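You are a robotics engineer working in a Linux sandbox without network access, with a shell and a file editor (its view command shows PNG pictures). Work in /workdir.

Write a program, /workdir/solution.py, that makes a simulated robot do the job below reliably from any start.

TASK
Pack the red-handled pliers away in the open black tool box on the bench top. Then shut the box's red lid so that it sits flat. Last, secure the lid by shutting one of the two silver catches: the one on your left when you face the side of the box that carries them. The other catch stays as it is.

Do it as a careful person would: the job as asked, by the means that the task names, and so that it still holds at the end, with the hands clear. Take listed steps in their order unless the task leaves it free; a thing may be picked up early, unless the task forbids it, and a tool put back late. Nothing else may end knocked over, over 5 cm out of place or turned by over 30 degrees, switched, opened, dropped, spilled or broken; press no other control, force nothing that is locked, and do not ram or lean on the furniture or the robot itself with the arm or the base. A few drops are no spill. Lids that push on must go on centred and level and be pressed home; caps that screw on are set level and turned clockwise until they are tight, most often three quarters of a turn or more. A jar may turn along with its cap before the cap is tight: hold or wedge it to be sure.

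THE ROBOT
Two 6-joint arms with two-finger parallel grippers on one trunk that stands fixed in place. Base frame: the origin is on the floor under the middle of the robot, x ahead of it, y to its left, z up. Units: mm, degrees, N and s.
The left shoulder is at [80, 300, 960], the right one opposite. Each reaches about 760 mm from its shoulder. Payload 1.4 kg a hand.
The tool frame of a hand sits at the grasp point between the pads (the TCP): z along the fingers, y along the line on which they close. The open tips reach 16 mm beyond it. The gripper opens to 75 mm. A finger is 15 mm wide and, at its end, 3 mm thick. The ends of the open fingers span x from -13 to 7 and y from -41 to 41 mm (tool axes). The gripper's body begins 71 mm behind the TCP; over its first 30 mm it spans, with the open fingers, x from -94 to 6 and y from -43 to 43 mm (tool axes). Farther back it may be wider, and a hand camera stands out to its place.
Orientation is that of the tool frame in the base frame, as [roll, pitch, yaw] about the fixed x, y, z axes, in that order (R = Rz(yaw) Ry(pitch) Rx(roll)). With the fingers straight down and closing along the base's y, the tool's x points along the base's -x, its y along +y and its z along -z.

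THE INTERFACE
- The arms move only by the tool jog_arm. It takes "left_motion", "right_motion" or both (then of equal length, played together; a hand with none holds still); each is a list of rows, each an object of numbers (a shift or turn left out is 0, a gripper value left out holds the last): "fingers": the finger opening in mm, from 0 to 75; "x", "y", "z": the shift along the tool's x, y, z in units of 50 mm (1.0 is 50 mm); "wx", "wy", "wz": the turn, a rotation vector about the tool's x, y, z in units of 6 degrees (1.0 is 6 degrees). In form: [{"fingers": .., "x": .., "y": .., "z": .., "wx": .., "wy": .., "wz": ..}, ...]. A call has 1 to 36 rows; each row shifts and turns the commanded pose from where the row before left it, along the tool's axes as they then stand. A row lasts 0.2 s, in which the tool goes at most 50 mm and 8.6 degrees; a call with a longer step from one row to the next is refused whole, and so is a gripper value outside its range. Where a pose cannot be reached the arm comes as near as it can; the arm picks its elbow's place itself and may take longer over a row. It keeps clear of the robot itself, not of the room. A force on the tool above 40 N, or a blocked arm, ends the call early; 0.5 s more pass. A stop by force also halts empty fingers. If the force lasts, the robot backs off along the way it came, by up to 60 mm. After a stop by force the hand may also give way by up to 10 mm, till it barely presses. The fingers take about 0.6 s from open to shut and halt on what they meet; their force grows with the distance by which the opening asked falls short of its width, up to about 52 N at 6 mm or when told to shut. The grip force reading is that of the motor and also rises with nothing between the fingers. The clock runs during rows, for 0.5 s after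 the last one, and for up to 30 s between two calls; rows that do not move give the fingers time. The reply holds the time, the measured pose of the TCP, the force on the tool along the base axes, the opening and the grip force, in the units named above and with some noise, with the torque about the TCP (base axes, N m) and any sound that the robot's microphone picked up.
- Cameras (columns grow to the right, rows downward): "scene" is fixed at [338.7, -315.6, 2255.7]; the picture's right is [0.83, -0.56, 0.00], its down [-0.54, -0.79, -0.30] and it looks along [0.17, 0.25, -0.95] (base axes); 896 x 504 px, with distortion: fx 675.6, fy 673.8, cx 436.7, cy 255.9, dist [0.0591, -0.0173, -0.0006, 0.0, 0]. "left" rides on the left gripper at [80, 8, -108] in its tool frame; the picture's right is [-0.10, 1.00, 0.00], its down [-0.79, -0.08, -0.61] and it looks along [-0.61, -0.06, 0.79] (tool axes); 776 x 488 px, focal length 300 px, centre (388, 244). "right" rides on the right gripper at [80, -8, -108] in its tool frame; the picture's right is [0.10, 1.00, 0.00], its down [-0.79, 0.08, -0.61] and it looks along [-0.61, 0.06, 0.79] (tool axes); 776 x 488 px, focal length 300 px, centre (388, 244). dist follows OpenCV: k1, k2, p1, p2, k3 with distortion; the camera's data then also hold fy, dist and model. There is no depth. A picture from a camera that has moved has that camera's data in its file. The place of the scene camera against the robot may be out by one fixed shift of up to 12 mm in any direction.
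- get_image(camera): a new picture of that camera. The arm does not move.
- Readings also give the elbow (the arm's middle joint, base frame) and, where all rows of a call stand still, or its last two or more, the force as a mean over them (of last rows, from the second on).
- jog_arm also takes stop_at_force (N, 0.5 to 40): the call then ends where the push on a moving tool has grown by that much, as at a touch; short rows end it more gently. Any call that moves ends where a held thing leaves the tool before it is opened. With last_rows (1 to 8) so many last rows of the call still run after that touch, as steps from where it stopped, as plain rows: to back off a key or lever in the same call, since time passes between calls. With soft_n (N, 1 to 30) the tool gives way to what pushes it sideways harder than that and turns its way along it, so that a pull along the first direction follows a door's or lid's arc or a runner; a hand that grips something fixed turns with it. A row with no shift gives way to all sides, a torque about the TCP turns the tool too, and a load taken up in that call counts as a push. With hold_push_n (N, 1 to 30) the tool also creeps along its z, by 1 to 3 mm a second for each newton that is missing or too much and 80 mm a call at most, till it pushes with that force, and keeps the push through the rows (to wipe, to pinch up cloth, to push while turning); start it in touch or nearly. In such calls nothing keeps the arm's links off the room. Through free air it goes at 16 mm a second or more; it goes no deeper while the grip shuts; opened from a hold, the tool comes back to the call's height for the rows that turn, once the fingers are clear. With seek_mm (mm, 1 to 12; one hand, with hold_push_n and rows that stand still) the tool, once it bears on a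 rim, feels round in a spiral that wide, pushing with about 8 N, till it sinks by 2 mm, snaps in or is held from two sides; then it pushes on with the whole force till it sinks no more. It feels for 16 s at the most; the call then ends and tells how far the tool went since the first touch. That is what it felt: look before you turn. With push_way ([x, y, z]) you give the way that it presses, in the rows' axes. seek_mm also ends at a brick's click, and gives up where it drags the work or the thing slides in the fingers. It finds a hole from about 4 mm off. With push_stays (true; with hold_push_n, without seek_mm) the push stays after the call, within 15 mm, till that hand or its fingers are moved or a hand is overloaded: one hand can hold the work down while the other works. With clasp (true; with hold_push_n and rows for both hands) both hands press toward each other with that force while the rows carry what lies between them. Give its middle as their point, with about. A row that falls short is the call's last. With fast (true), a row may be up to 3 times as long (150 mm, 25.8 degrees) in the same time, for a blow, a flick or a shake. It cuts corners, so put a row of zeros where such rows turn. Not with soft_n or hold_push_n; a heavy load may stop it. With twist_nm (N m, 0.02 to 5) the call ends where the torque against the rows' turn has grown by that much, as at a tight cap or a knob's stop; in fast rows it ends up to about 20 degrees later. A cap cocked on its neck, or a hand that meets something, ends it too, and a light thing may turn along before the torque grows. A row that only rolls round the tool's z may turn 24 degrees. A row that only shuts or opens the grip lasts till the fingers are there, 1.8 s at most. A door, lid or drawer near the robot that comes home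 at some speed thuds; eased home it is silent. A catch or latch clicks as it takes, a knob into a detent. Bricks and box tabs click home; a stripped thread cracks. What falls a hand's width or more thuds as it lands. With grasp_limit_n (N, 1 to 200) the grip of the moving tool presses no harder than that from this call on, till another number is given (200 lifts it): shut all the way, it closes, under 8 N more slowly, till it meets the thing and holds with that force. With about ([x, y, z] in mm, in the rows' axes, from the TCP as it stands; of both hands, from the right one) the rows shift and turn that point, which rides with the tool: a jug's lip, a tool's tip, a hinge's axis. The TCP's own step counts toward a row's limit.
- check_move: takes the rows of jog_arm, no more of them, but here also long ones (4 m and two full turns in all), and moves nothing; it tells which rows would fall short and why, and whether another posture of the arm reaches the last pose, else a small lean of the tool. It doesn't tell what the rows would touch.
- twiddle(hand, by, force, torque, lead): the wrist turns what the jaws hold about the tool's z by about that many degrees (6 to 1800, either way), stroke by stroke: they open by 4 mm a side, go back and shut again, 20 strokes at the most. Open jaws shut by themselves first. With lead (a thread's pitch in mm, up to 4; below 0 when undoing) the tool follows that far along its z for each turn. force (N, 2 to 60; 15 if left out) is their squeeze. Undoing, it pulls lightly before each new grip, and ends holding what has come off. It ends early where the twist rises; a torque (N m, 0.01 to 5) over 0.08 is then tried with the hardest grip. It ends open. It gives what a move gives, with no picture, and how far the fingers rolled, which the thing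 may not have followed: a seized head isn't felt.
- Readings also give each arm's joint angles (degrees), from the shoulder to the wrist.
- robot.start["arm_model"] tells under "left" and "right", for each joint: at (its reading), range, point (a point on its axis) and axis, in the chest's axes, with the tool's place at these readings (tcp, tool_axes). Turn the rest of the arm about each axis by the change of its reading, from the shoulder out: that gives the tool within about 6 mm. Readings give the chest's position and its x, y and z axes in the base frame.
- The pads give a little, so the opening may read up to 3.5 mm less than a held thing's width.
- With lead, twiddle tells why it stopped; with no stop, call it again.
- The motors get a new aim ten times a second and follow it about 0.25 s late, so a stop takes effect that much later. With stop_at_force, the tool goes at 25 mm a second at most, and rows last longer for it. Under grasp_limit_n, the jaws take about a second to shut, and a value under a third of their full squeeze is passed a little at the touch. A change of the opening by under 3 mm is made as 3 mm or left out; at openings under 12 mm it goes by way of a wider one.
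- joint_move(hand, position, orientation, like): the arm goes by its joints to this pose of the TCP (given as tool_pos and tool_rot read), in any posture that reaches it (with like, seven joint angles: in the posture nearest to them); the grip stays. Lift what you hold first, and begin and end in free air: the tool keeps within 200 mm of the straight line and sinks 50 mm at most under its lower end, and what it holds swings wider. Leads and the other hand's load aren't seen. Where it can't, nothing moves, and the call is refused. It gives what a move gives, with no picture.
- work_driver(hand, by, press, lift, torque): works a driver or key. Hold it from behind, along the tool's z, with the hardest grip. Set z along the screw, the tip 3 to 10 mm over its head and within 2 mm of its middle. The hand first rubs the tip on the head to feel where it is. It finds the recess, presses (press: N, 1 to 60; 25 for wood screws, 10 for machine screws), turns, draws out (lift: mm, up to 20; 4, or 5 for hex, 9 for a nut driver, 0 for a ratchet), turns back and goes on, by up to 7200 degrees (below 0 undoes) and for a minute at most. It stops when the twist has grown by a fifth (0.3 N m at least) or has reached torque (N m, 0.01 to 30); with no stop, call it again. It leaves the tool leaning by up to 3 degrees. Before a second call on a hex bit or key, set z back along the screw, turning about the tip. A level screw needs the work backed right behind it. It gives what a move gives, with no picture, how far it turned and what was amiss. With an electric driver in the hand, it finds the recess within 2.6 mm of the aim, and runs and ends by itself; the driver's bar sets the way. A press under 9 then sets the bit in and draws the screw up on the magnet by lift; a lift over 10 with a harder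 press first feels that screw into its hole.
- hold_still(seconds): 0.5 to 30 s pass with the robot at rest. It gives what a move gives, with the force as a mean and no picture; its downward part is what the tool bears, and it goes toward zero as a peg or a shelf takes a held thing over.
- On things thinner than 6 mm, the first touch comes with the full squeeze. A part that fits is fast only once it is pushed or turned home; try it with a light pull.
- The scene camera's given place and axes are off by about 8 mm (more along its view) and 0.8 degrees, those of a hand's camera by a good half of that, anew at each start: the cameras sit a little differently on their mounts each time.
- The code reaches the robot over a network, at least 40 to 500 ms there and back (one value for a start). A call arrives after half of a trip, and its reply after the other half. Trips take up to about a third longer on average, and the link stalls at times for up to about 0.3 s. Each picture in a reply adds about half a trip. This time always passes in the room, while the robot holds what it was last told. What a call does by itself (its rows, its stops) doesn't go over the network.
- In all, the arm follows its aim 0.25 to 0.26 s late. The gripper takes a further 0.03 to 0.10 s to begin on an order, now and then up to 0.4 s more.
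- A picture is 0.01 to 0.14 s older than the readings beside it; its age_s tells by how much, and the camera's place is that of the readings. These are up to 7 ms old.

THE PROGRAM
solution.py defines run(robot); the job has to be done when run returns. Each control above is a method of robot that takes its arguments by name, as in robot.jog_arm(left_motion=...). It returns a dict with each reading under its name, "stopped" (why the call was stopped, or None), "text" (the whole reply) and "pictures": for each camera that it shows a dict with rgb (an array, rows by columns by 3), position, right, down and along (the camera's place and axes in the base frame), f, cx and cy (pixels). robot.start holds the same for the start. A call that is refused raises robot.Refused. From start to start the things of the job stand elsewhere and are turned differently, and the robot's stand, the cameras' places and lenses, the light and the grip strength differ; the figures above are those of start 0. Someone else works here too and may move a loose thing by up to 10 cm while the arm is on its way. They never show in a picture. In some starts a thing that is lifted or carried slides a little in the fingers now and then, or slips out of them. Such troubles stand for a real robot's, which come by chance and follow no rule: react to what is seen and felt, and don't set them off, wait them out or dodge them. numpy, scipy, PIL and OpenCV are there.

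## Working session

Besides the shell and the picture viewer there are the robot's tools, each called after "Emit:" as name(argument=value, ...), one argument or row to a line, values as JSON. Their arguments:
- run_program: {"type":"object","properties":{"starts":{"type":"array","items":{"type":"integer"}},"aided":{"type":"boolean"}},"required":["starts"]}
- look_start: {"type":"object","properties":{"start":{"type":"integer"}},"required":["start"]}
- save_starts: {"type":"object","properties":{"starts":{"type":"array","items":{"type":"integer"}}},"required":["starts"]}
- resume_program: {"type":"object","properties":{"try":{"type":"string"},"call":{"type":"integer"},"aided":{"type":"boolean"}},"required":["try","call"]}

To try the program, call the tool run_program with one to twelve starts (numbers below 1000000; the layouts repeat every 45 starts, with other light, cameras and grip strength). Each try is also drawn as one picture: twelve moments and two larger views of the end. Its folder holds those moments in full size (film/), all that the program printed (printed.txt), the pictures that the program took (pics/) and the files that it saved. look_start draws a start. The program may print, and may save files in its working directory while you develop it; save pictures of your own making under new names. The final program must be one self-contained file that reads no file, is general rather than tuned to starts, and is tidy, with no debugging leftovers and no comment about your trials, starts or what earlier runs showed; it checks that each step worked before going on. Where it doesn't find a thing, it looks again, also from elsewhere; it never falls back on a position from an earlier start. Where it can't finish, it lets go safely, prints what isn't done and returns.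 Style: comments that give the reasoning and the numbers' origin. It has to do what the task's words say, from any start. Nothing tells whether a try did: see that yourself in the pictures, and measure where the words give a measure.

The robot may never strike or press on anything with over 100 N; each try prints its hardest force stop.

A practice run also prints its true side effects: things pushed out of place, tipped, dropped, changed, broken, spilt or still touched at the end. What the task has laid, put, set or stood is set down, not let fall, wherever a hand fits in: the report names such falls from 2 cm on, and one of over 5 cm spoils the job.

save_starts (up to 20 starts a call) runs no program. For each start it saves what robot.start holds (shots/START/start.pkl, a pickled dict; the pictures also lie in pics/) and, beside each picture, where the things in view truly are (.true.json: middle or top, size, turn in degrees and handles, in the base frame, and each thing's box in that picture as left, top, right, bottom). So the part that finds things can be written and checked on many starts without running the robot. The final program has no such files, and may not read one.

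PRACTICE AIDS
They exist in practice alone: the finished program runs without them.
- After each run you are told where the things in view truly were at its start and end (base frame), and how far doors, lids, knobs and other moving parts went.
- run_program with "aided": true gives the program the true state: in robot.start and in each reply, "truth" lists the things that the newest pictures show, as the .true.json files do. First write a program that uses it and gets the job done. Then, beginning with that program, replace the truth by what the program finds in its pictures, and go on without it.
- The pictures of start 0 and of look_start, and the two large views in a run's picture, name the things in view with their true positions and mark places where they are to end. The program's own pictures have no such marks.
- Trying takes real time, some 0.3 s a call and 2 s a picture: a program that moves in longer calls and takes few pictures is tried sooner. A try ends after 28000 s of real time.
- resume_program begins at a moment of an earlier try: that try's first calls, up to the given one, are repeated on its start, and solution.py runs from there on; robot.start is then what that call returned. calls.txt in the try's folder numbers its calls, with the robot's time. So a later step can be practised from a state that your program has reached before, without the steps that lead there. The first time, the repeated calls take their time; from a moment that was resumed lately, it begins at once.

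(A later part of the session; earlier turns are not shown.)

View /workdir/pics/m0.png

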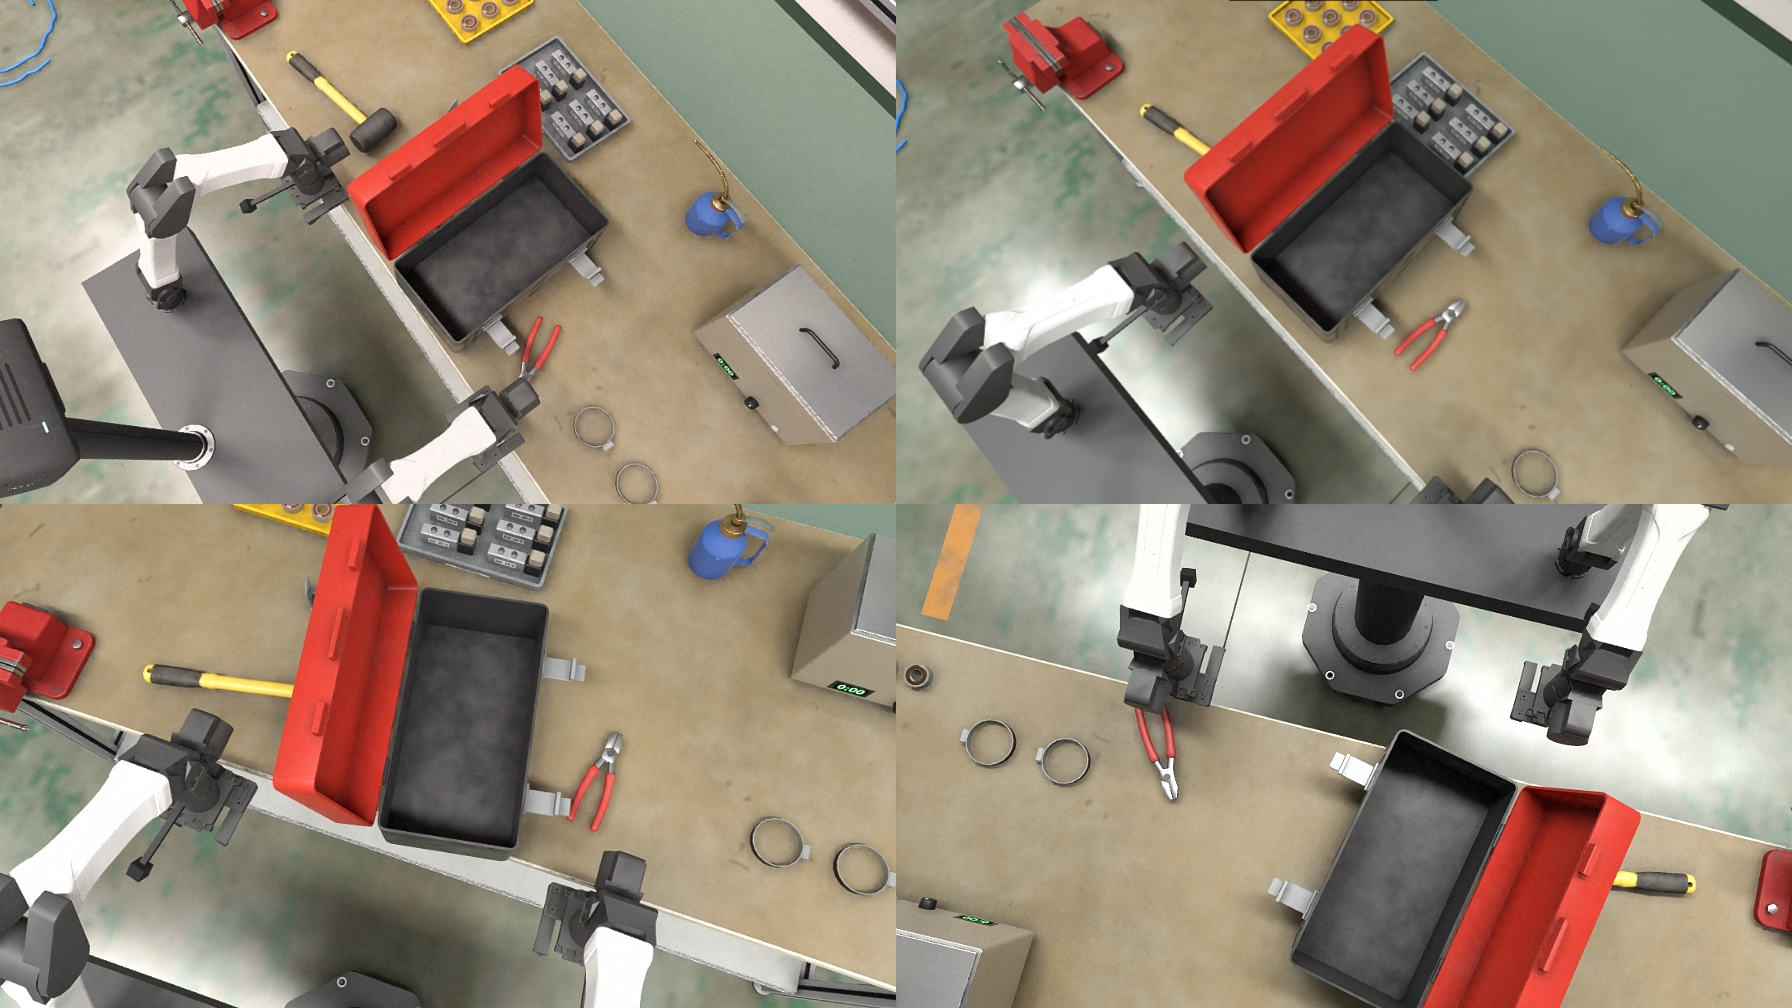

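View /workdir/pics/m4.png

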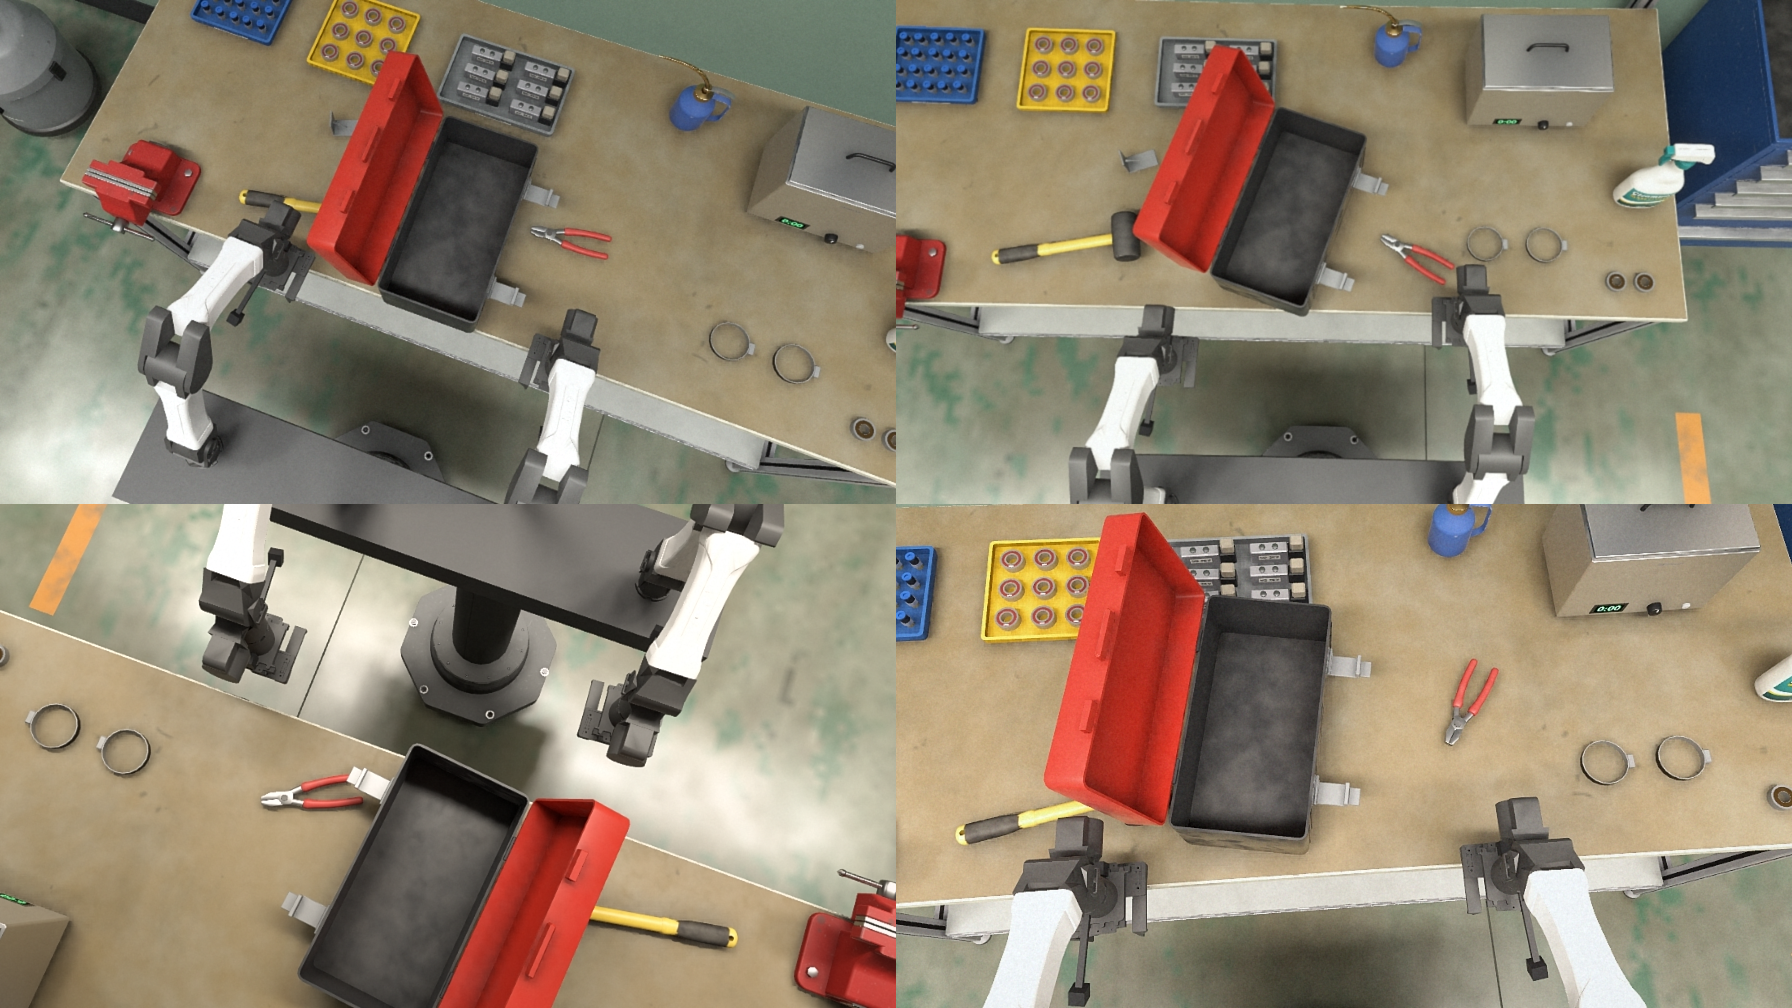

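View /workdir/pics/m16.png

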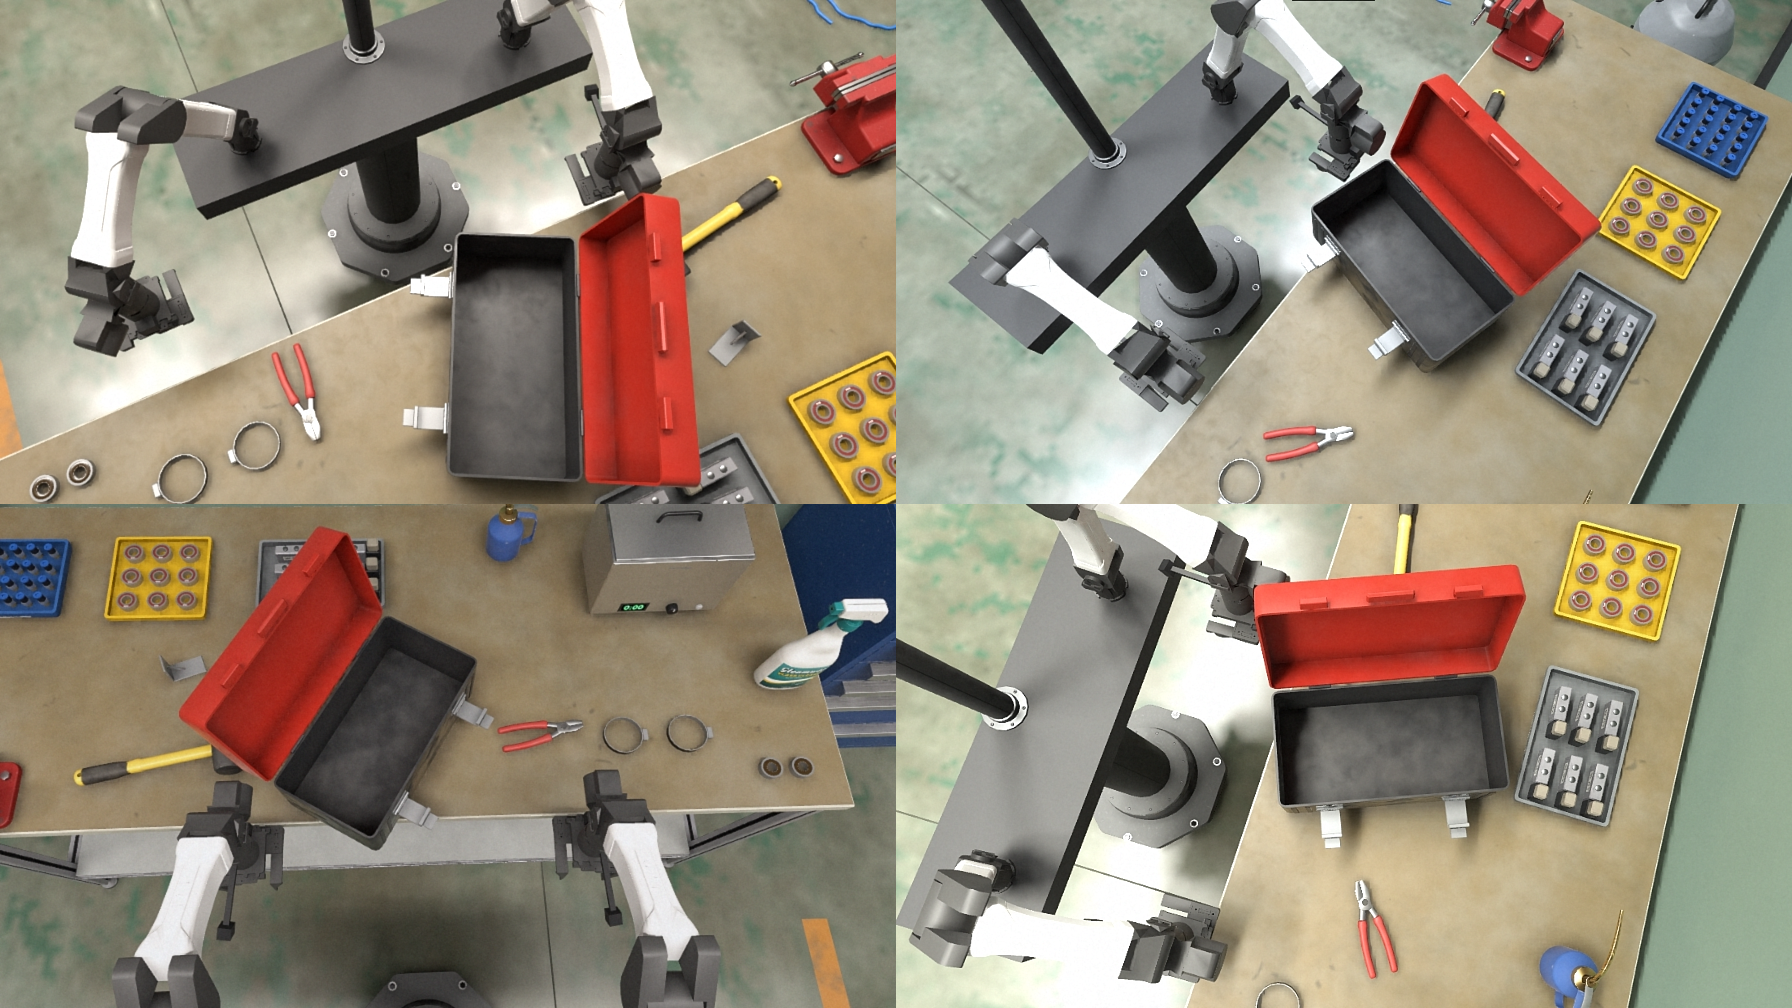

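```bash
cd /workdir; python3 -c "
import cv2,numpy as np,json
out=[]
for s in [2,3,6,7,16,19]:
    im=cv2.imread(f'shots/{s}/pics/000_scene.png')
    t=json.load(open(f'shots/{s}/pics/000_scene.true.json'))['things']
    row=[]
    for n in ['tool box left catch','pliers']:
        b=[x for x in t if x['name']==n][0]['box']
        c=(int((b[0]+b[2])/2),int((b[1]+b[3])/2))
        cr=cv2.getRectSubPix(im,(120,120) if n=='pliers' else (80,80),c)
        row.append(cv2.resize(cr,(300,300),interpolation=cv2.INTER_CUBIC))
    out.append(np.vstack(row))
cv2.imwrite('pics/z.png',np.hstack(out))
"

```

```text
(no output)
```

View /workdir/pics/z.png

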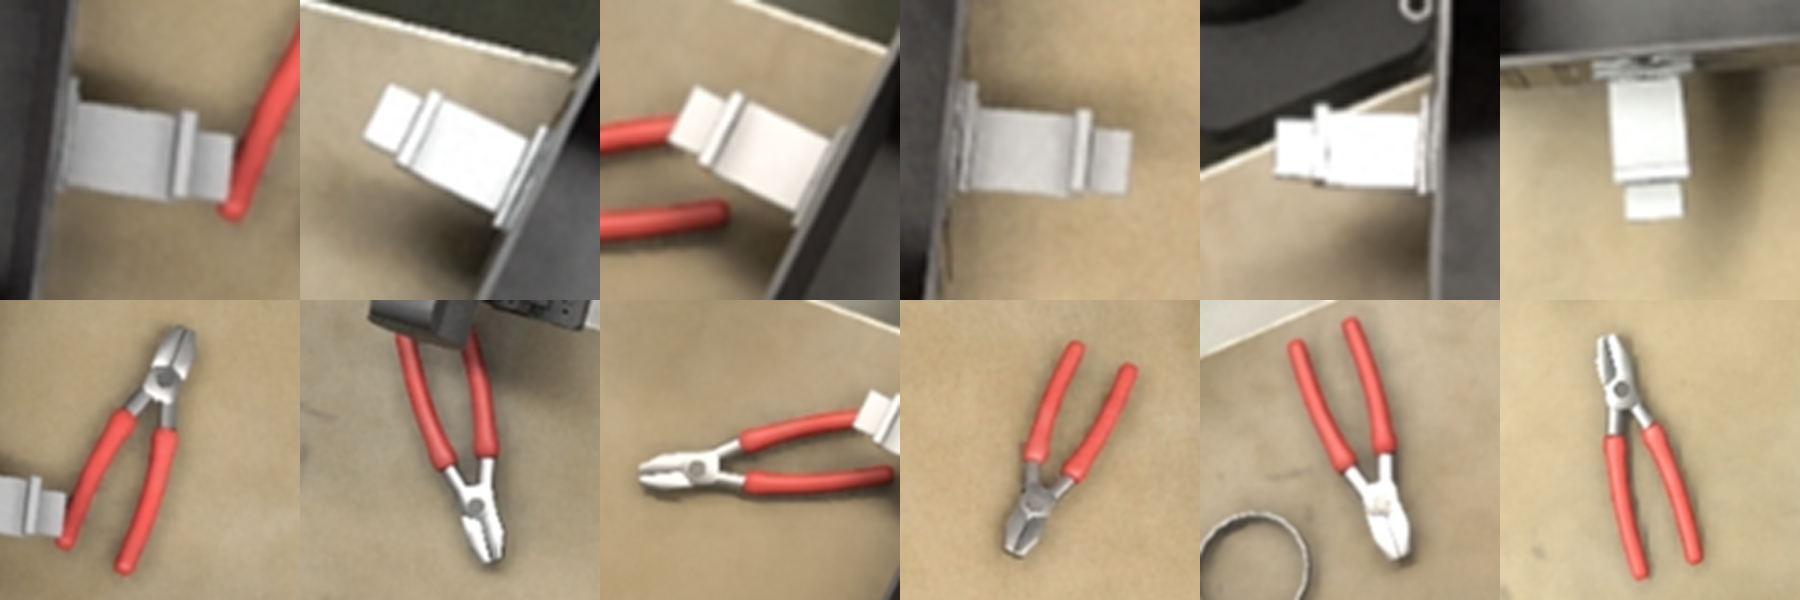

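Emit:
save_starts(
  starts=[20,21,22,23,24,25,26,27,28,29],
)

```text
shots/20: start.pkl, pics/000_scene.true.json, pics/000_right.true.json, pics/000_left.true.json
shots/21: start.pkl, pics/000_scene.true.json, pics/000_right.true.json, pics/000_left.true.json
shots/22: start.pkl, pics/000_scene.true.json, pics/000_right.true.json, pics/000_left.true.json
shots/23: start.pkl, pics/000_scene.true.json, pics/000_right.true.json, pics/000_left.true.json
shots/24: start.pkl, pics/000_scene.true.json, pics/000_right.true.json, pics/000_left.true.json
shots/25: start.pkl, pics/000_scene.true.json, pics/000_right.true.json, pics/000_left.true.json
shots/26: start.pkl, pics/000_scene.true.json, pics/000_right.true.json, pics/000_left.true.json
shots/27: start.pkl, pics/000_scene.true.json, pics/000_right.true.json, pics/000_left.true.json
shots/28: start.pkl, pics/000_scene.true.json, pics/000_right.true.json, pics/000_left.true.json
shots/29: start.pkl, pics/000_scene.true.json, pics/000_right.true.json, pics/000_left.true.json
```

```bash
cd /workdir; cat > summ2.py <<'E'
import json,sys,glob,os,pickle,numpy as np
np.set_printoptions(precision=0,suppress=True,linewidth=200)
for s in sorted(int(os.path.basename(d)) for d in glob.glob('shots/*')):
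    t=json.load(open(f'shots/{s}/pics/000_scene.true.json'))['things']
    st=pickle.load(open(f'shots/{s}/start.pkl','rb'))
    g=lambda n:[x for x in t if x['name']==n]
    lid=g('tool box lid')[0]; 
    ax=-np.array(lid['axis']); yaw=np.arctan2(ax[1],ax[0])
    R=np.array([[np.cos(yaw),-np.sin(yaw),0],[np.sin(yaw),np.cos(yaw),0],[0,0,1]])
    c=np.array(lid['pivot'])-R@[0,106,123]
    f=lambda p:R.T@(np.array(p)-c)
    pl=g('pliers')[0]; ca=g('tool box left catch')[0]
    print(s,'box',c[:2],'yaw %.0f'%np.degrees(yaw),'pl',pl['centre'][:2],pl['yaw'],'rel',f(pl['centre'])[:2],round(pl['yaw']-np.degrees(yaw)),'lid',f(lid['centre']),f(lid['handles'][0]),f(lid['handles'][1]),'catch',f(ca['centre']),f(ca['handles'][0]),f(ca['pivot']),'L',st['left_tool_pos'][:2],'R',st['right_tool_pos'][:2])
E
python3 summ2.py
python3 -c "
import cv2,numpy as np
for k,ss in enumerate([[8,9,10,11,12,13],[14,15,20,21,22,23],[24,25,26,27,28,29]]):
    ims=[cv2.imread(f'shots/{s}/pics/000_scene.png') for s in ss]
    ims=[cv2.resize(i,(672,378),interpolation=cv2.INTER_AREA) for i in ims]
    cv2.imwrite(f'pics/n{k}.png',np.vstack([np.hstack(ims[:3]),np.hstack(ims[3:])]))
"
```

```text
0 box [677. -31.] yaw 4 pl [610.0, -237.0] -150.0 rel [ -82. -201.] -154 lid [ -0. 175. 218.] [ -0. 219. 202.] [ -0. 171. 333.] catch [-113. -143.   79.] [-113. -170.   76.] [-112. -109.   91.] L [393.0, 302.7] R [397.7, -300.0]
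1 box [708. 163.] yaw 2 pl [684.0, -76.0] 1.0 rel [ -34. -238.] -1 lid [ -0. 175. 218.] [ -0. 220. 202.] [ -0. 171. 333.] catch [-112. -144.   79.] [-112. -170.   76.] [-112. -109.   91.] L [305.1, 299.8] R [398.3, -303.2]
2 box [692. -43.] yaw 10 pl [691.0, -287.0] -6.0 rel [ -42. -240.] -16 lid [  1. 176. 218.] [  0. 221. 202.] [  0. 172. 333.] catch [-113. -143.   79.] [-112. -168.   76.] [-112. -107.   91.] L [398.9, 298.0] R [397.7, -300.8]
3 box [669. 122.] yaw -12 pl [578.0, -325.0] 29.0 rel [   0. -456.] 41 lid [  0. 175. 218.] [  0. 219. 202.] [  0. 170. 333.] catch [-114. -143.   79.] [-113. -169.   76.] [-113. -108.   91.] L [302.9, 300.2] R [397.0, -302.9]
4 box [660. -19.] yaw -0 pl [736.0, -249.0] 96.0 rel [  76. -230.] 96 lid [  0. 175. 218.] [  0. 220. 202.] [  0. 171. 333.] catch [-112. -143.   79.] [-112. -169.   76.] [-112. -108.   91.] L [397.9, 300.5] R [397.4, -298.6]
5 box [676.  58.] yaw -18 pl [605.0, -219.0] 60.0 rel [  18. -286.] 78 lid [  0. 176. 218.] [  1. 220. 202.] [  1. 171. 333.] catch [-112. -143.   79.] [-112. -168.   76.] [-112. -107.   91.] L [305.9, 302.1] R [397.2, -301.9]
6 box [720.  82.] yaw -6 pl [634.0, -146.0] -62.0 rel [ -63. -235.] -56 lid [ -0. 176. 218.] [  0. 221. 202.] [  0. 171. 333.] catch [-113. -143.   79.] [-113. -169.   76.] [-113. -107.   91.] L [306.7, 301.9] R [397.1, -301.9]
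7 box [717.  65.] yaw -9 pl [759.0, -294.0] 150.0 rel [  99. -348.] 159 lid [  1. 176. 218.] [  1. 221. 202.] [  0. 172. 333.] catch [-113. -142.   79.] [-113. -168.   76.] [-113. -107.   91.] L [398.2, 299.5] R [395.7, -299.0]
8 box [696. 152.] yaw 1 pl [748.0, -181.0] -82.0 rel [  45. -334.] -83 lid [  0. 175. 218.] [  0. 220. 202.] [  0. 171. 333.] catch [-110. -144.   79.] [-111. -170.   76.] [-110. -109.   91.] L [306.3, 300.0] R [398.0, -298.6]
9 box [668.  71.] yaw 7 pl [591.0, -258.0] -106.0 rel [-119. -316.] -113 lid [  0. 176. 218.] [ -0. 220. 202.] [ -0. 172. 333.] catch [-113. -142.   79.] [-114. -169.   76.] [-113. -107.   91.] L [302.9, 299.9] R [398.1, -299.8]
10 box [710. 127.] yaw -0 pl [708.0, -305.0] -65.0 rel [  -2. -432.] -65 lid [  0. 175. 218.] [  0. 220. 202.] [  0. 171. 333.] catch [-112. -143.   79.] [-112. -169.   76.] [-112. -108.   91.] L [306.2, 299.8] R [398.6, -302.4]
11 box [685.  46.] yaw -0 pl [594.0, -200.0] -58.0 rel [ -91. -246.] -58 lid [  0. 175. 218.] [  0. 220. 202.] [  0. 171. 333.] catch [-112. -143.   79.] [-112. -169.   76.] [-112. -108.   91.] L [397.7, 302.7] R [396.3, -299.9]
12 box [684. 144.] yaw 1 pl [640.0, -130.0] -17.0 rel [ -47. -274.] -18 lid [  1. 175. 218.] [  0. 220. 202.] [  1. 171. 333.] catch [-112. -143.   79.] [-113. -169.   76.] [-112. -108.   91.] L [306.2, 297.8] R [396.5, -299.3]
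13 box [652. 187.] yaw -2 pl [660.0, -186.0] -150.0 rel [  19. -373.] -148 lid [ -0. 175. 218.] [ -0. 220. 202.] [  0. 171. 333.] catch [-112. -143.   79.] [-112. -169.   76.] [-112. -108.   91.] L [305.8, 298.2] R [398.0, -300.3]
14 box [723.  64.] yaw 2 pl [585.0, -245.0] -61.0 rel [-147. -305.] -63 lid [ -1. 175. 218.] [ -1. 220. 202.] [ -0. 171. 333.] catch [-112. -143.   79.] [-112. -170.   76.] [-112. -109.   91.] L [398.0, 299.9] R [394.4, -300.5]
15 box [710.  -2.] yaw -0 pl [670.0, -211.0] -120.0 rel [ -40. -209.] -120 lid [  0. 175. 218.] [  0. 220. 202.] [  0. 171. 333.] catch [-112. -143.   79.] [-112. -169.   76.] [-112. -108.   91.] L [397.4, 297.8] R [398.9, -299.8]
16 box [675. -14.] yaw -26 pl [578.0, -380.0] -1.0 rel [  73. -371.] 25 lid [  1. 175. 218.] [  1. 220. 202.] [  1. 171. 333.] catch [-114. -142.   79.] [-114. -169.   76.] [-113. -107.   91.] L [397.3, 299.6] R [309.9, -554.1]
17 box [694. 160.] yaw -18 pl [745.0, -241.0] 46.0 rel [ 169. -367.] 64 lid [ -1. 176. 218.] [ -1. 220. 202.] [ -1. 171. 333.] catch [-111. -143.   79.] [-111. -169.   76.] [-112. -109.   91.] L [394.1, 299.2] R [397.6, -301.3]
18 box [681.  66.] yaw -31 pl [685.0, -256.0] -80.0 rel [ 168. -275.] -49 lid [  0. 176. 218.] [  1. 220. 202.] [  1. 172. 333.] catch [-112. -142.   79.] [-113. -169.   76.] [-113. -107.   91.] L [398.6, 302.7] R [398.2, -301.2]
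19 box [682. 131.] yaw 22 pl [759.0, -187.0] 122.0 rel [ -46. -323.] 100 lid [ -0. 176. 218.] [  0. 220. 202.] [  0. 172. 333.] catch [-113. -142.   79.] [-112. -168.   76.] [-112. -108.   91.] L [305.5, 300.4] R [397.5, -297.7]
20 box [691. -36.] yaw 18 pl [660.0, -310.0] 19.0 rel [-114. -251.] 1 lid [  1. 175. 218.] [  0. 220. 202.] [  0. 171. 333.] catch [-113. -142.   79.] [-113. -169.   76.] [-112. -108.   91.] L [399.7, 302.9] R [398.4, -298.6]
21 box [680.  99.] yaw 21 pl [693.0, -345.0] -146.0 rel [-148. -419.] -167 lid [  0. 176. 218.] [  1. 219. 202.] [  1. 171. 333.] catch [-113. -142.   79.] [-113. -169.   76.] [-113. -108.   91.] L [302.5, 298.2] R [396.5, -298.9]
22 box [707. 194.] yaw 18 pl [670.0, -185.0] -127.0 rel [-149. -350.] -145 lid [ -0. 175. 218.] [  0. 220. 202.] [  1. 171. 333.] catch [-112. -143.   79.] [-112. -169.   76.] [-112. -108.   91.] L [304.4, 298.3] R [396.2, -299.8]
23 box [679. -35.] yaw -4 pl [746.0, -262.0] 169.0 rel [  83. -222.] 173 lid [  0. 175. 218.] [  0. 219. 202.] [  0. 171. 333.] catch [-111. -143.   79.] [-111. -169.   76.] [-111. -108.   91.] L [397.8, 297.8] R [398.3, -298.4]
24 box [684. -38.] yaw 5 pl [737.0, -442.0] 87.0 rel [  20. -407.] 82 lid [ -0. 175. 218.] [  0. 219. 202.] [  0. 171. 333.] catch [-112. -143.   79.] [-112. -169.   76.] [-112. -109.   91.] L [393.1, 299.1] R [291.7, -570.2]
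25 box [701.  96.] yaw 20 pl [584.0, -216.0] 120.0 rel [-218. -251.] 100 lid [ -1. 176. 218.] [ -0. 220. 202.] [ -0. 171. 333.] catch [-112. -143.   79.] [-111. -170.   76.] [-112. -108.   91.] L [396.9, 299.2] R [396.9, -300.6]
26 box [682.   5.] yaw -17 pl [640.0, -294.0] 38.0 rel [  46. -298.] 55 lid [ -0. 176. 218.] [  0. 220. 202.] [ -1. 172. 333.] catch [-113. -143.   79.] [-112. -169.   76.] [-112. -108.   91.] L [397.3, 297.7] R [397.0, -300.7]
27 box [685. 169.] yaw -8 pl [684.0, -181.0] -75.0 rel [  48. -347.] -67 lid [  0. 176. 218.] [  0. 220. 202.] [ -0. 171. 333.] catch [-112. -143.   79.] [-113. -168.   76.] [-112. -108.   91.] L [308.4, 302.5] R [399.4, -302.7]
28 box [713.  10.] yaw 14 pl [624.0, -259.0] 47.0 rel [-151. -240.] 33 lid [  1. 175. 218.] [  0. 219. 202.] [  1. 171. 333.] catch [-111. -144.   79.] [-111. -169.   76.] [-112. -108.   91.] L [396.3, 302.5] R [396.5, -299.9]
29 box [706.  47.] yaw -31 pl [671.0, -328.0] 69.0 rel [ 161. -340.] 100 lid [  0. 176. 218.] [ -0. 220. 202.] [ -0. 171. 333.] catch [-112. -143.   79.] [-113. -169.   76.] [-112. -108.   91.] L [396.9, 299.2] R [397.2, -301.1]
```

View /workdir/pics/n2.png

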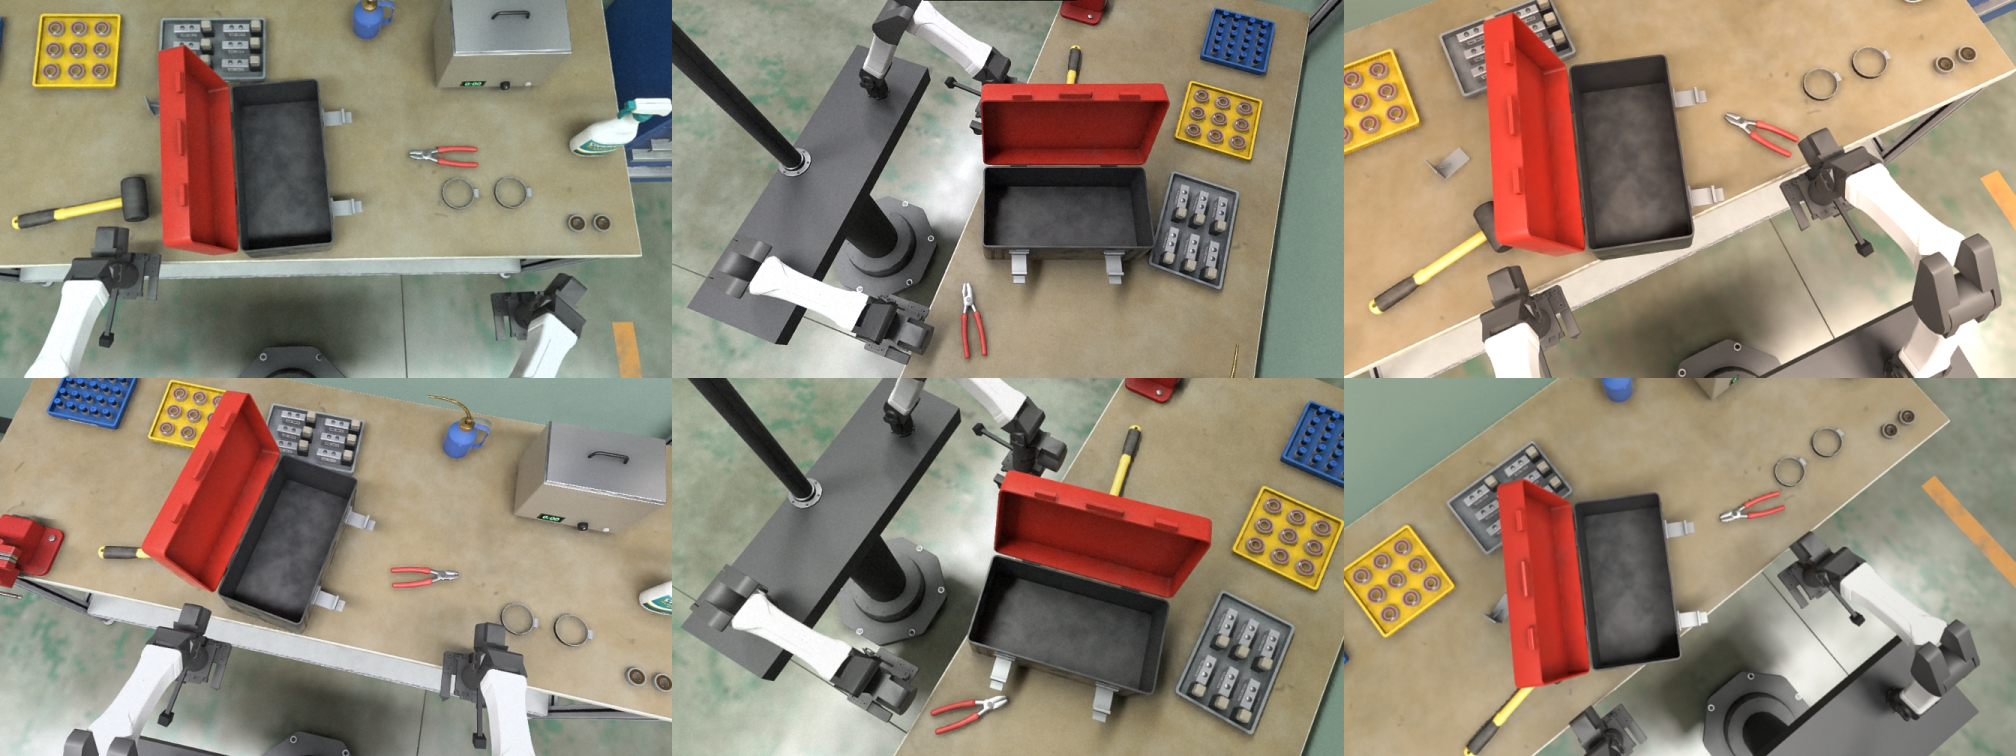

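```bash
mkdir -p /workdir/dev; cd /workdir; cat > dev/k0.py <<'E'
import pickle,numpy as np
from scipy.spatial.transform import Rotation as Rot
np.set_printoptions(precision=2,suppress=True,linewidth=200)
def fk(m,q):
    R=np.eye(3);t=np.zeros(3);pts=[];axs=[]
    for a0,p,ax,qq in zip(m['at'],m['point'],m['axis'],q):
        p=np.array(p);ax=np.array(ax)
        pts.append(R@p+t);axs.append(R@ax)
        if not ax.any(): continue
        Rj=Rot.from_rotvec(ax/np.linalg.norm(ax)*np.radians(qq-a0)).as_matrix()
        t=R@(p-Rj@p)+t;R=R@Rj
    return R@m['tcp']+t,R@np.array(m['tool_axes']).T,np.array(pts),np.array(axs)
for s in [0,1,16,24]:
    st=pickle.load(open(f'shots/{s}/start.pkl','rb'))
    for h in ['left','right']:
        p,R,pts,axs=fk(st['arm_model'][h],[0,0,0,90,90,90,0])
        print(s,h,p,R.ravel());
        if s==0: print(np.hstack([pts,axs]))
E
python3 dev/k0.py
```

```text
0 left [280.97 299.99  83.74] [-1.  0.  0.  0.  1. -0. -0.  0. -1.]
[[ 60.   300.   -40.9    0.     0.    -1.  ]
 [ 80.   300.02   0.     0.     1.     0.  ]
 [ 80.   300.02   0.     0.     0.     0.  ]
 [ 79.99 299.95 264.04   0.     1.    -0.  ]
 [324.96 299.97 324.03   0.     1.    -0.  ]
 [364.43 300.02 249.99   1.    -0.     0.  ]
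 [325.03 300.03 214.71  -0.     0.     1.  ]]
0 right [ 280.94 -300.02   83.69] [-1. -0.  0. -0.  1.  0. -0. -0. -1.]
[[  60.   -300.    -40.9     0.      0.      1.  ]
 [  80.   -299.93    0.     -0.      1.      0.  ]
 [  80.   -299.93    0.      0.      0.      0.  ]
 [  80.03 -299.94  263.99   -0.      1.      0.  ]
 [ 325.02 -299.94  324.07   -0.      1.      0.  ]
 [ 364.51 -300.01  250.06   -1.     -0.     -0.  ]
 [ 325.01 -299.97  214.77    0.      0.     -1.  ]]
1 left [280.99 299.95  83.72] [-1. -0.  0.  0.  1. -0. -0. -0. -1.]
1 right [ 280.99 -300.01   83.74] [-1.  0.  0. -0.  1. -0. -0. -0. -1.]
16 left [280.97 300.03  83.7 ] [-1.  0. -0.  0.  1. -0.  0. -0. -1.]
16 right [ 281.03 -299.99   83.7 ] [-1. -0. -0.  0.  1.  0.  0.  0. -1.]
24 left [281.02 300.05  83.73] [-1. -0. -0. -0.  1.  0. -0.  0. -1.]
24 right [ 281.03 -300.03   83.7 ] [-1. -0.  0. -0.  1.  0. -0.  0. -1.]
```

```bash
cd /workdir; cat > dev/kin.py <<'E'
import numpy as np
from scipy.spatial.transform import Rotation as Rot
np.set_printoptions(precision=1,suppress=True,linewidth=200)
SIDE={'left':1,'right':-1}
LO=np.array([-148,-88,2,-88,2,-118.]);HI=np.array([173,118,175,88,178,118.])
def rot(ax,deg):
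    v=np.zeros(3);v['xyz'.index(ax)]=np.radians(deg);return Rot.from_rotvec(v).as_matrix()
R0=np.diag([-1.,1,-1])
def pose(p,R):
    T=np.eye(4);T[:3,:3]=R;T[:3,3]=p;return T
def fk(h,q,pts=False):
    s=-SIDE[h]
    A=rot('z',s*q[0]);sh=np.array([60,300*SIDE[h],960.])+A@[20,0,0]
    el=sh+A@rot('y',q[1])@[0,0,264]
    j4=el+A@rot('y',q[1]+q[2]-90)@[245,0,60]
    B=A@rot('y',q[1]+q[2]+q[3]-180)@R0
    w=j4+B@[0,0,74]
    R=B@rot('x',s*(q[4]-90))@rot('z',s*q[5])
    T=pose(w+R@[44,0,166.3],R)
    return (T,sh,el,j4,w,B) if pts else T
FA=np.hypot(245,60);FO=np.degrees(np.arctan2(245,60))
def ik(h,T):
    s=-SIDE[h];R=T[:3,:3]
    w=T[:3,3]-R@[44,0,166.3]-[60,300*SIDE[h],960.]
    a=np.degrees(np.arctan2(w[1],w[0]))
    M=rot('z',-a)@R
    z=M[:,2]
    p=np.degrees(np.arctan2(-z[0],-z[2]))
    B=rot('y',p)@R0
    N=B.T@M
    q5=np.degrees(np.arctan2(-N[1,2],N[2,2]));q6=np.degrees(np.arctan2(-N[0,1],N[0,0]))
    j=np.array([np.hypot(w[0],w[1])-20,0,w[2]])-B@[0,0,74]
    d=np.hypot(j[0],j[2]);slack=264+FA-d
    d=min(d,264+FA-1e-6)
    bend=np.degrees(np.arccos(np.clip((d*d-264**2-FA**2)/(2*264*FA),-1,1)))
    q2=np.degrees(np.arctan2(j[0],j[2])-np.arctan2(FA*np.sin(np.radians(bend)),264+FA*np.cos(np.radians(bend))))
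    q3=bend+90-FO
    q4=(p+180-q2-q3+180)%360-180
    return np.array([s*a,q2,q3,q4,90+s*q5,s*q6]),slack
def reach(h,T):
    q,sl=ik(h,T);return min(sl,np.min(q-LO),np.min(HI-q))
def rpy(r): return Rot.from_euler('xyz',r,degrees=True).as_matrix()
def aim(p,heading,tilt,roll=0,side=0):
    """fingers tilted from straight down toward heading"""
    return pose(p,rot('z',heading)@rot('y',-tilt)@R0@rot('x',side)@rot('z',roll))
E
cat > dev/t1.py <<'E'
exec(open('dev/kin.py').read())
import pickle
for s in [0,16]:
    st=pickle.load(open(f'shots/{s}/start.pkl','rb'))
    for h in SIDE:
        q=np.delete(st[h+'_joint angles'],2);T=fk(h,q)
        print(q,T[:3,3],st[h+'_tool_pos'],Rot.from_matrix(T[:3,:3]).as_euler('xyz',degrees=True),st[h+'_tool_rot'],ik(h,T))
rng=np.random.default_rng(0)
for h in SIDE:
  for i in range(3):
    q=rng.uniform([-60,0,30,-60,30,-100],[60,80,120,60,150,100]);print(q,ik(h,fk(h,q)))
E
python3 dev/t1.py
cat > dev/explib.py <<'E'
import pickle,time
class X:
    def __init__(s,robot):
        s.r=robot;s.last=robot.start;s.log=[]
        s.cmd={h:s.meas(h) for h in SIDE}
    def meas(s,h): return pose(s.last[h+'_tool_pos'],rpy(s.last[h+'_tool_rot']))
    def rows(s,T0,Ts,fingers=None):
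        out=[]
        for T in Ts:
            D=np.linalg.inv(T0)@T;w=Rot.from_matrix(D[:3,:3]).as_rotvec(degrees=True)/6;t=D[:3,3]/50
            r=dict(x=t[0],y=t[1],z=t[2],wx=w[0],wy=w[1],wz=w[2])
            r={k:float(v) for k,v in r.items()}
            if fingers is not None:r['fingers']=fingers
            out.append(r);T0=T
        return out
    def line(s,A,B,mm=30,deg=6,n=None):
        w=Rot.from_matrix(A[:3,:3].T@B[:3,:3]).as_rotvec()
        n=n or max(1,int(np.ceil(max(np.linalg.norm(B[:3,3]-A[:3,3])/mm,np.degrees(np.linalg.norm(w))/deg))))
        return [pose(A[:3,3]+(B[:3,3]-A[:3,3])*k/n,A[:3,:3]@Rot.from_rotvec(w*k/n).as_matrix()) for k in range(1,n+1)]
    def path(s,h,Ts,fingers=None,note='',**kw):
        for i in range(0,len(Ts),36):
            rows=s.rows(s.cmd[h],Ts[i:i+36],fingers)
            s.last=s.r.jog_arm(**{h+'_motion':rows},**kw);s.cmd[h]=Ts[i:i+36][-1]
            s.show(h,note)
            if s.last['stopped']: break
        return s.last
    def go(s,h,T,fingers=None,mm=30,deg=6,note='',**kw):
        return s.path(h,s.line(s.cmd[h],T,mm,deg),fingers,note,**kw)
    def goj(s,h,T,fingers=None,note='',**kw):
        qa=ik(h,s.cmd[h])[0];qb=ik(h,T)[0]
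        for n in range(1,200):
            Ts=[fk(h,qa+(qb-qa)*k/n) for k in range(1,n+1)]
            rr=s.rows(s.cmd[h],Ts)
            if max(max(np.linalg.norm([r['x'],r['y'],r['z']])/.7,np.linalg.norm([r['wx'],r['wy'],r['wz']])/1.3) for r in rr)<1:break
        return s.path(h,Ts,fingers,note,**kw)
    def show(s,h,note=''):
        l=s.last;M=s.meas(h);C=s.cmd[h]
        print(f"{note} t={l['clock']:.1f} {h} cmd",C[:3,3],'d',M[:3,3]-C[:3,3],'dq',np.delete(l[h+'_joint angles'],2)-ik(h,C)[0],'F',l[h+'_wrist_force'],'w',l[h+'_width'],l[h+'_grip_force'],l['stopped'] or '',[x for x in l['text'].split('\n') if not x.startswith(('clock','left_','right_','chest'))] or '')
        s.log.append(dict(note=note,h=h,cmd={k:v.copy() for k,v in s.cmd.items()},**{k:v for k,v in l.items() if k!='pictures'}))
    def pic(s,c,note=''):
        r=s.r.get_image(camera=c);p=r['pictures'][c]
        s.log.append(dict(note=note,cam=c,pic=p,state={k:v for k,v in s.last.items() if k!='pictures'},reply={k:v for k,v in r.items() if k!='pictures'}))
        return r
    def save(s): pickle.dump(s.log,open('log.pkl','wb'))
E
cat > dev/e1.py <<'E'
def run(robot):
    x=X(robot)
    print(robot.check_move(right_motion=[{'z':-1}])['text'])
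    for i in range(3):
        r=x.go('right',x.cmd['right'],note='zero')
    print(r['text'],r.keys(),r['pictures'].keys())
    for h in SIDE:
        x.go(h,aim([330,300*SIDE[h],1050],0,20),note='up')
    r=x.pic('scene');print(r['text'],r.keys())
    # right hand shows itself to the left camera
    x.goj('right',aim([450,-100,1200],30,90),note='show')
    x.goj('left',aim([330,200,1200],-75,60),note='look')
    x.pic('left');x.pic('scene');x.pic('right')
    x.goj('right',aim([450,-100,1200],30,90,90),note='show')
    x.pic('left');x.pic('scene');x.pic('right')
    x.goj('right',aim([450,-100,1200],30,90,-90),fingers=0,note='show')
    x.pic('left');x.pic('scene');x.pic('right')
    x.goj('left',aim([330,300,1150],0,50),note='look')
    x.pic('left')
    x.goj('left',aim([400,400,1200],-20,50),note='look')
    x.pic('left')
    x.goj('right',aim([450,-250,1100],30,30),fingers=75,note='look')
    x.pic('right')
    x.goj('right',aim([520,-220,1020],30,20),note='look')
    x.pic('right')
    x.goj('right',aim([450,-300,1000],30,10,90),note='look')
    x.pic('right')
    x.save()
E
cat dev/kin.py dev/explib.py dev/e1.py > solution.py
```

```text
[-0.2 26.5 92.6 61.9 90.4 -0.3] [392.9 302.6 890. ] [393.0, 302.7, 889.9] [179.6  -1.  179.9] [179.6, -1.0, 179.9] (array([-0.2, 26.5, 92.6, 61.9, 90.4, -0.3]), np.float64(117.36626140855981))
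[-0.2 26.8 93.3 59.8 89.6 -0.2] [ 397.5 -300.2  884.3] [397.7, -300.0, 884.3] [179.6   0.1 180. ] [179.6, 0.2, -180.0] (array([-0.2, 26.8, 93.3, 59.8, 89.6, -0.2]), np.float64(119.37476605522266))
[ 0.3 26.9 93.3 59.8 90.5 -0.2] [397.4 299.8 883.8] [397.3, 299.6, 884.0] [179.5  -0.  179.5] [179.5, 0.0, 179.5] (array([ 0.3, 26.9, 93.3, 59.8, 90.5, -0.2]), np.float64(119.37476605522272))
[-40.7  27.6  91.5  60.1  90.5 -40.6] [ 309.9 -554.6  886.7] [309.9, -554.1, 886.6] [-179.1    0.3  179.9] [-179.2, 0.2, 179.9] (array([-40.7,  27.6,  91.5,  60.1,  90.5, -40.6]), np.float64(114.2400969258951))
[ 16.4  21.6  33.7 -58.  127.6  82.6] (array([ 16.4,  21.6,  33.7, -58. , 127.6,  82.6]), np.float64(7.78163873857909))
[ 12.8  58.4  78.9  52.2 127.9 -99.5] (array([ 12.8,  58.4,  78.9,  52.2, 127.9, -99.5]), np.float64(81.20246581911886))
[ 42.9   2.7  95.7 -38.9 133.6   8.3] (array([ 42.9,   2.7,  95.7, -38.9, 133.6,   8.3]), np.float64(126.28134638466162))
[-24.   33.8  32.5 -45.1 110.5  29.4] (array([-24. ,  33.8,  32.5, -45.1, 110.5,  29.4]), np.float64(6.919532235962663))
[ 13.8  30.7 119.7  57.7 112.3  30.1] (array([ 13.8,  30.7, 119.7,  57.7, 112.3,  30.1]), np.float64(205.3743310295451))
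[ 22.6  31.1  42.2  26.6  93.  -38. ] (array([ 22.6,  31.1,  42.2,  26.6,  93. , -38. ]), np.float64(15.762898073006909))
```

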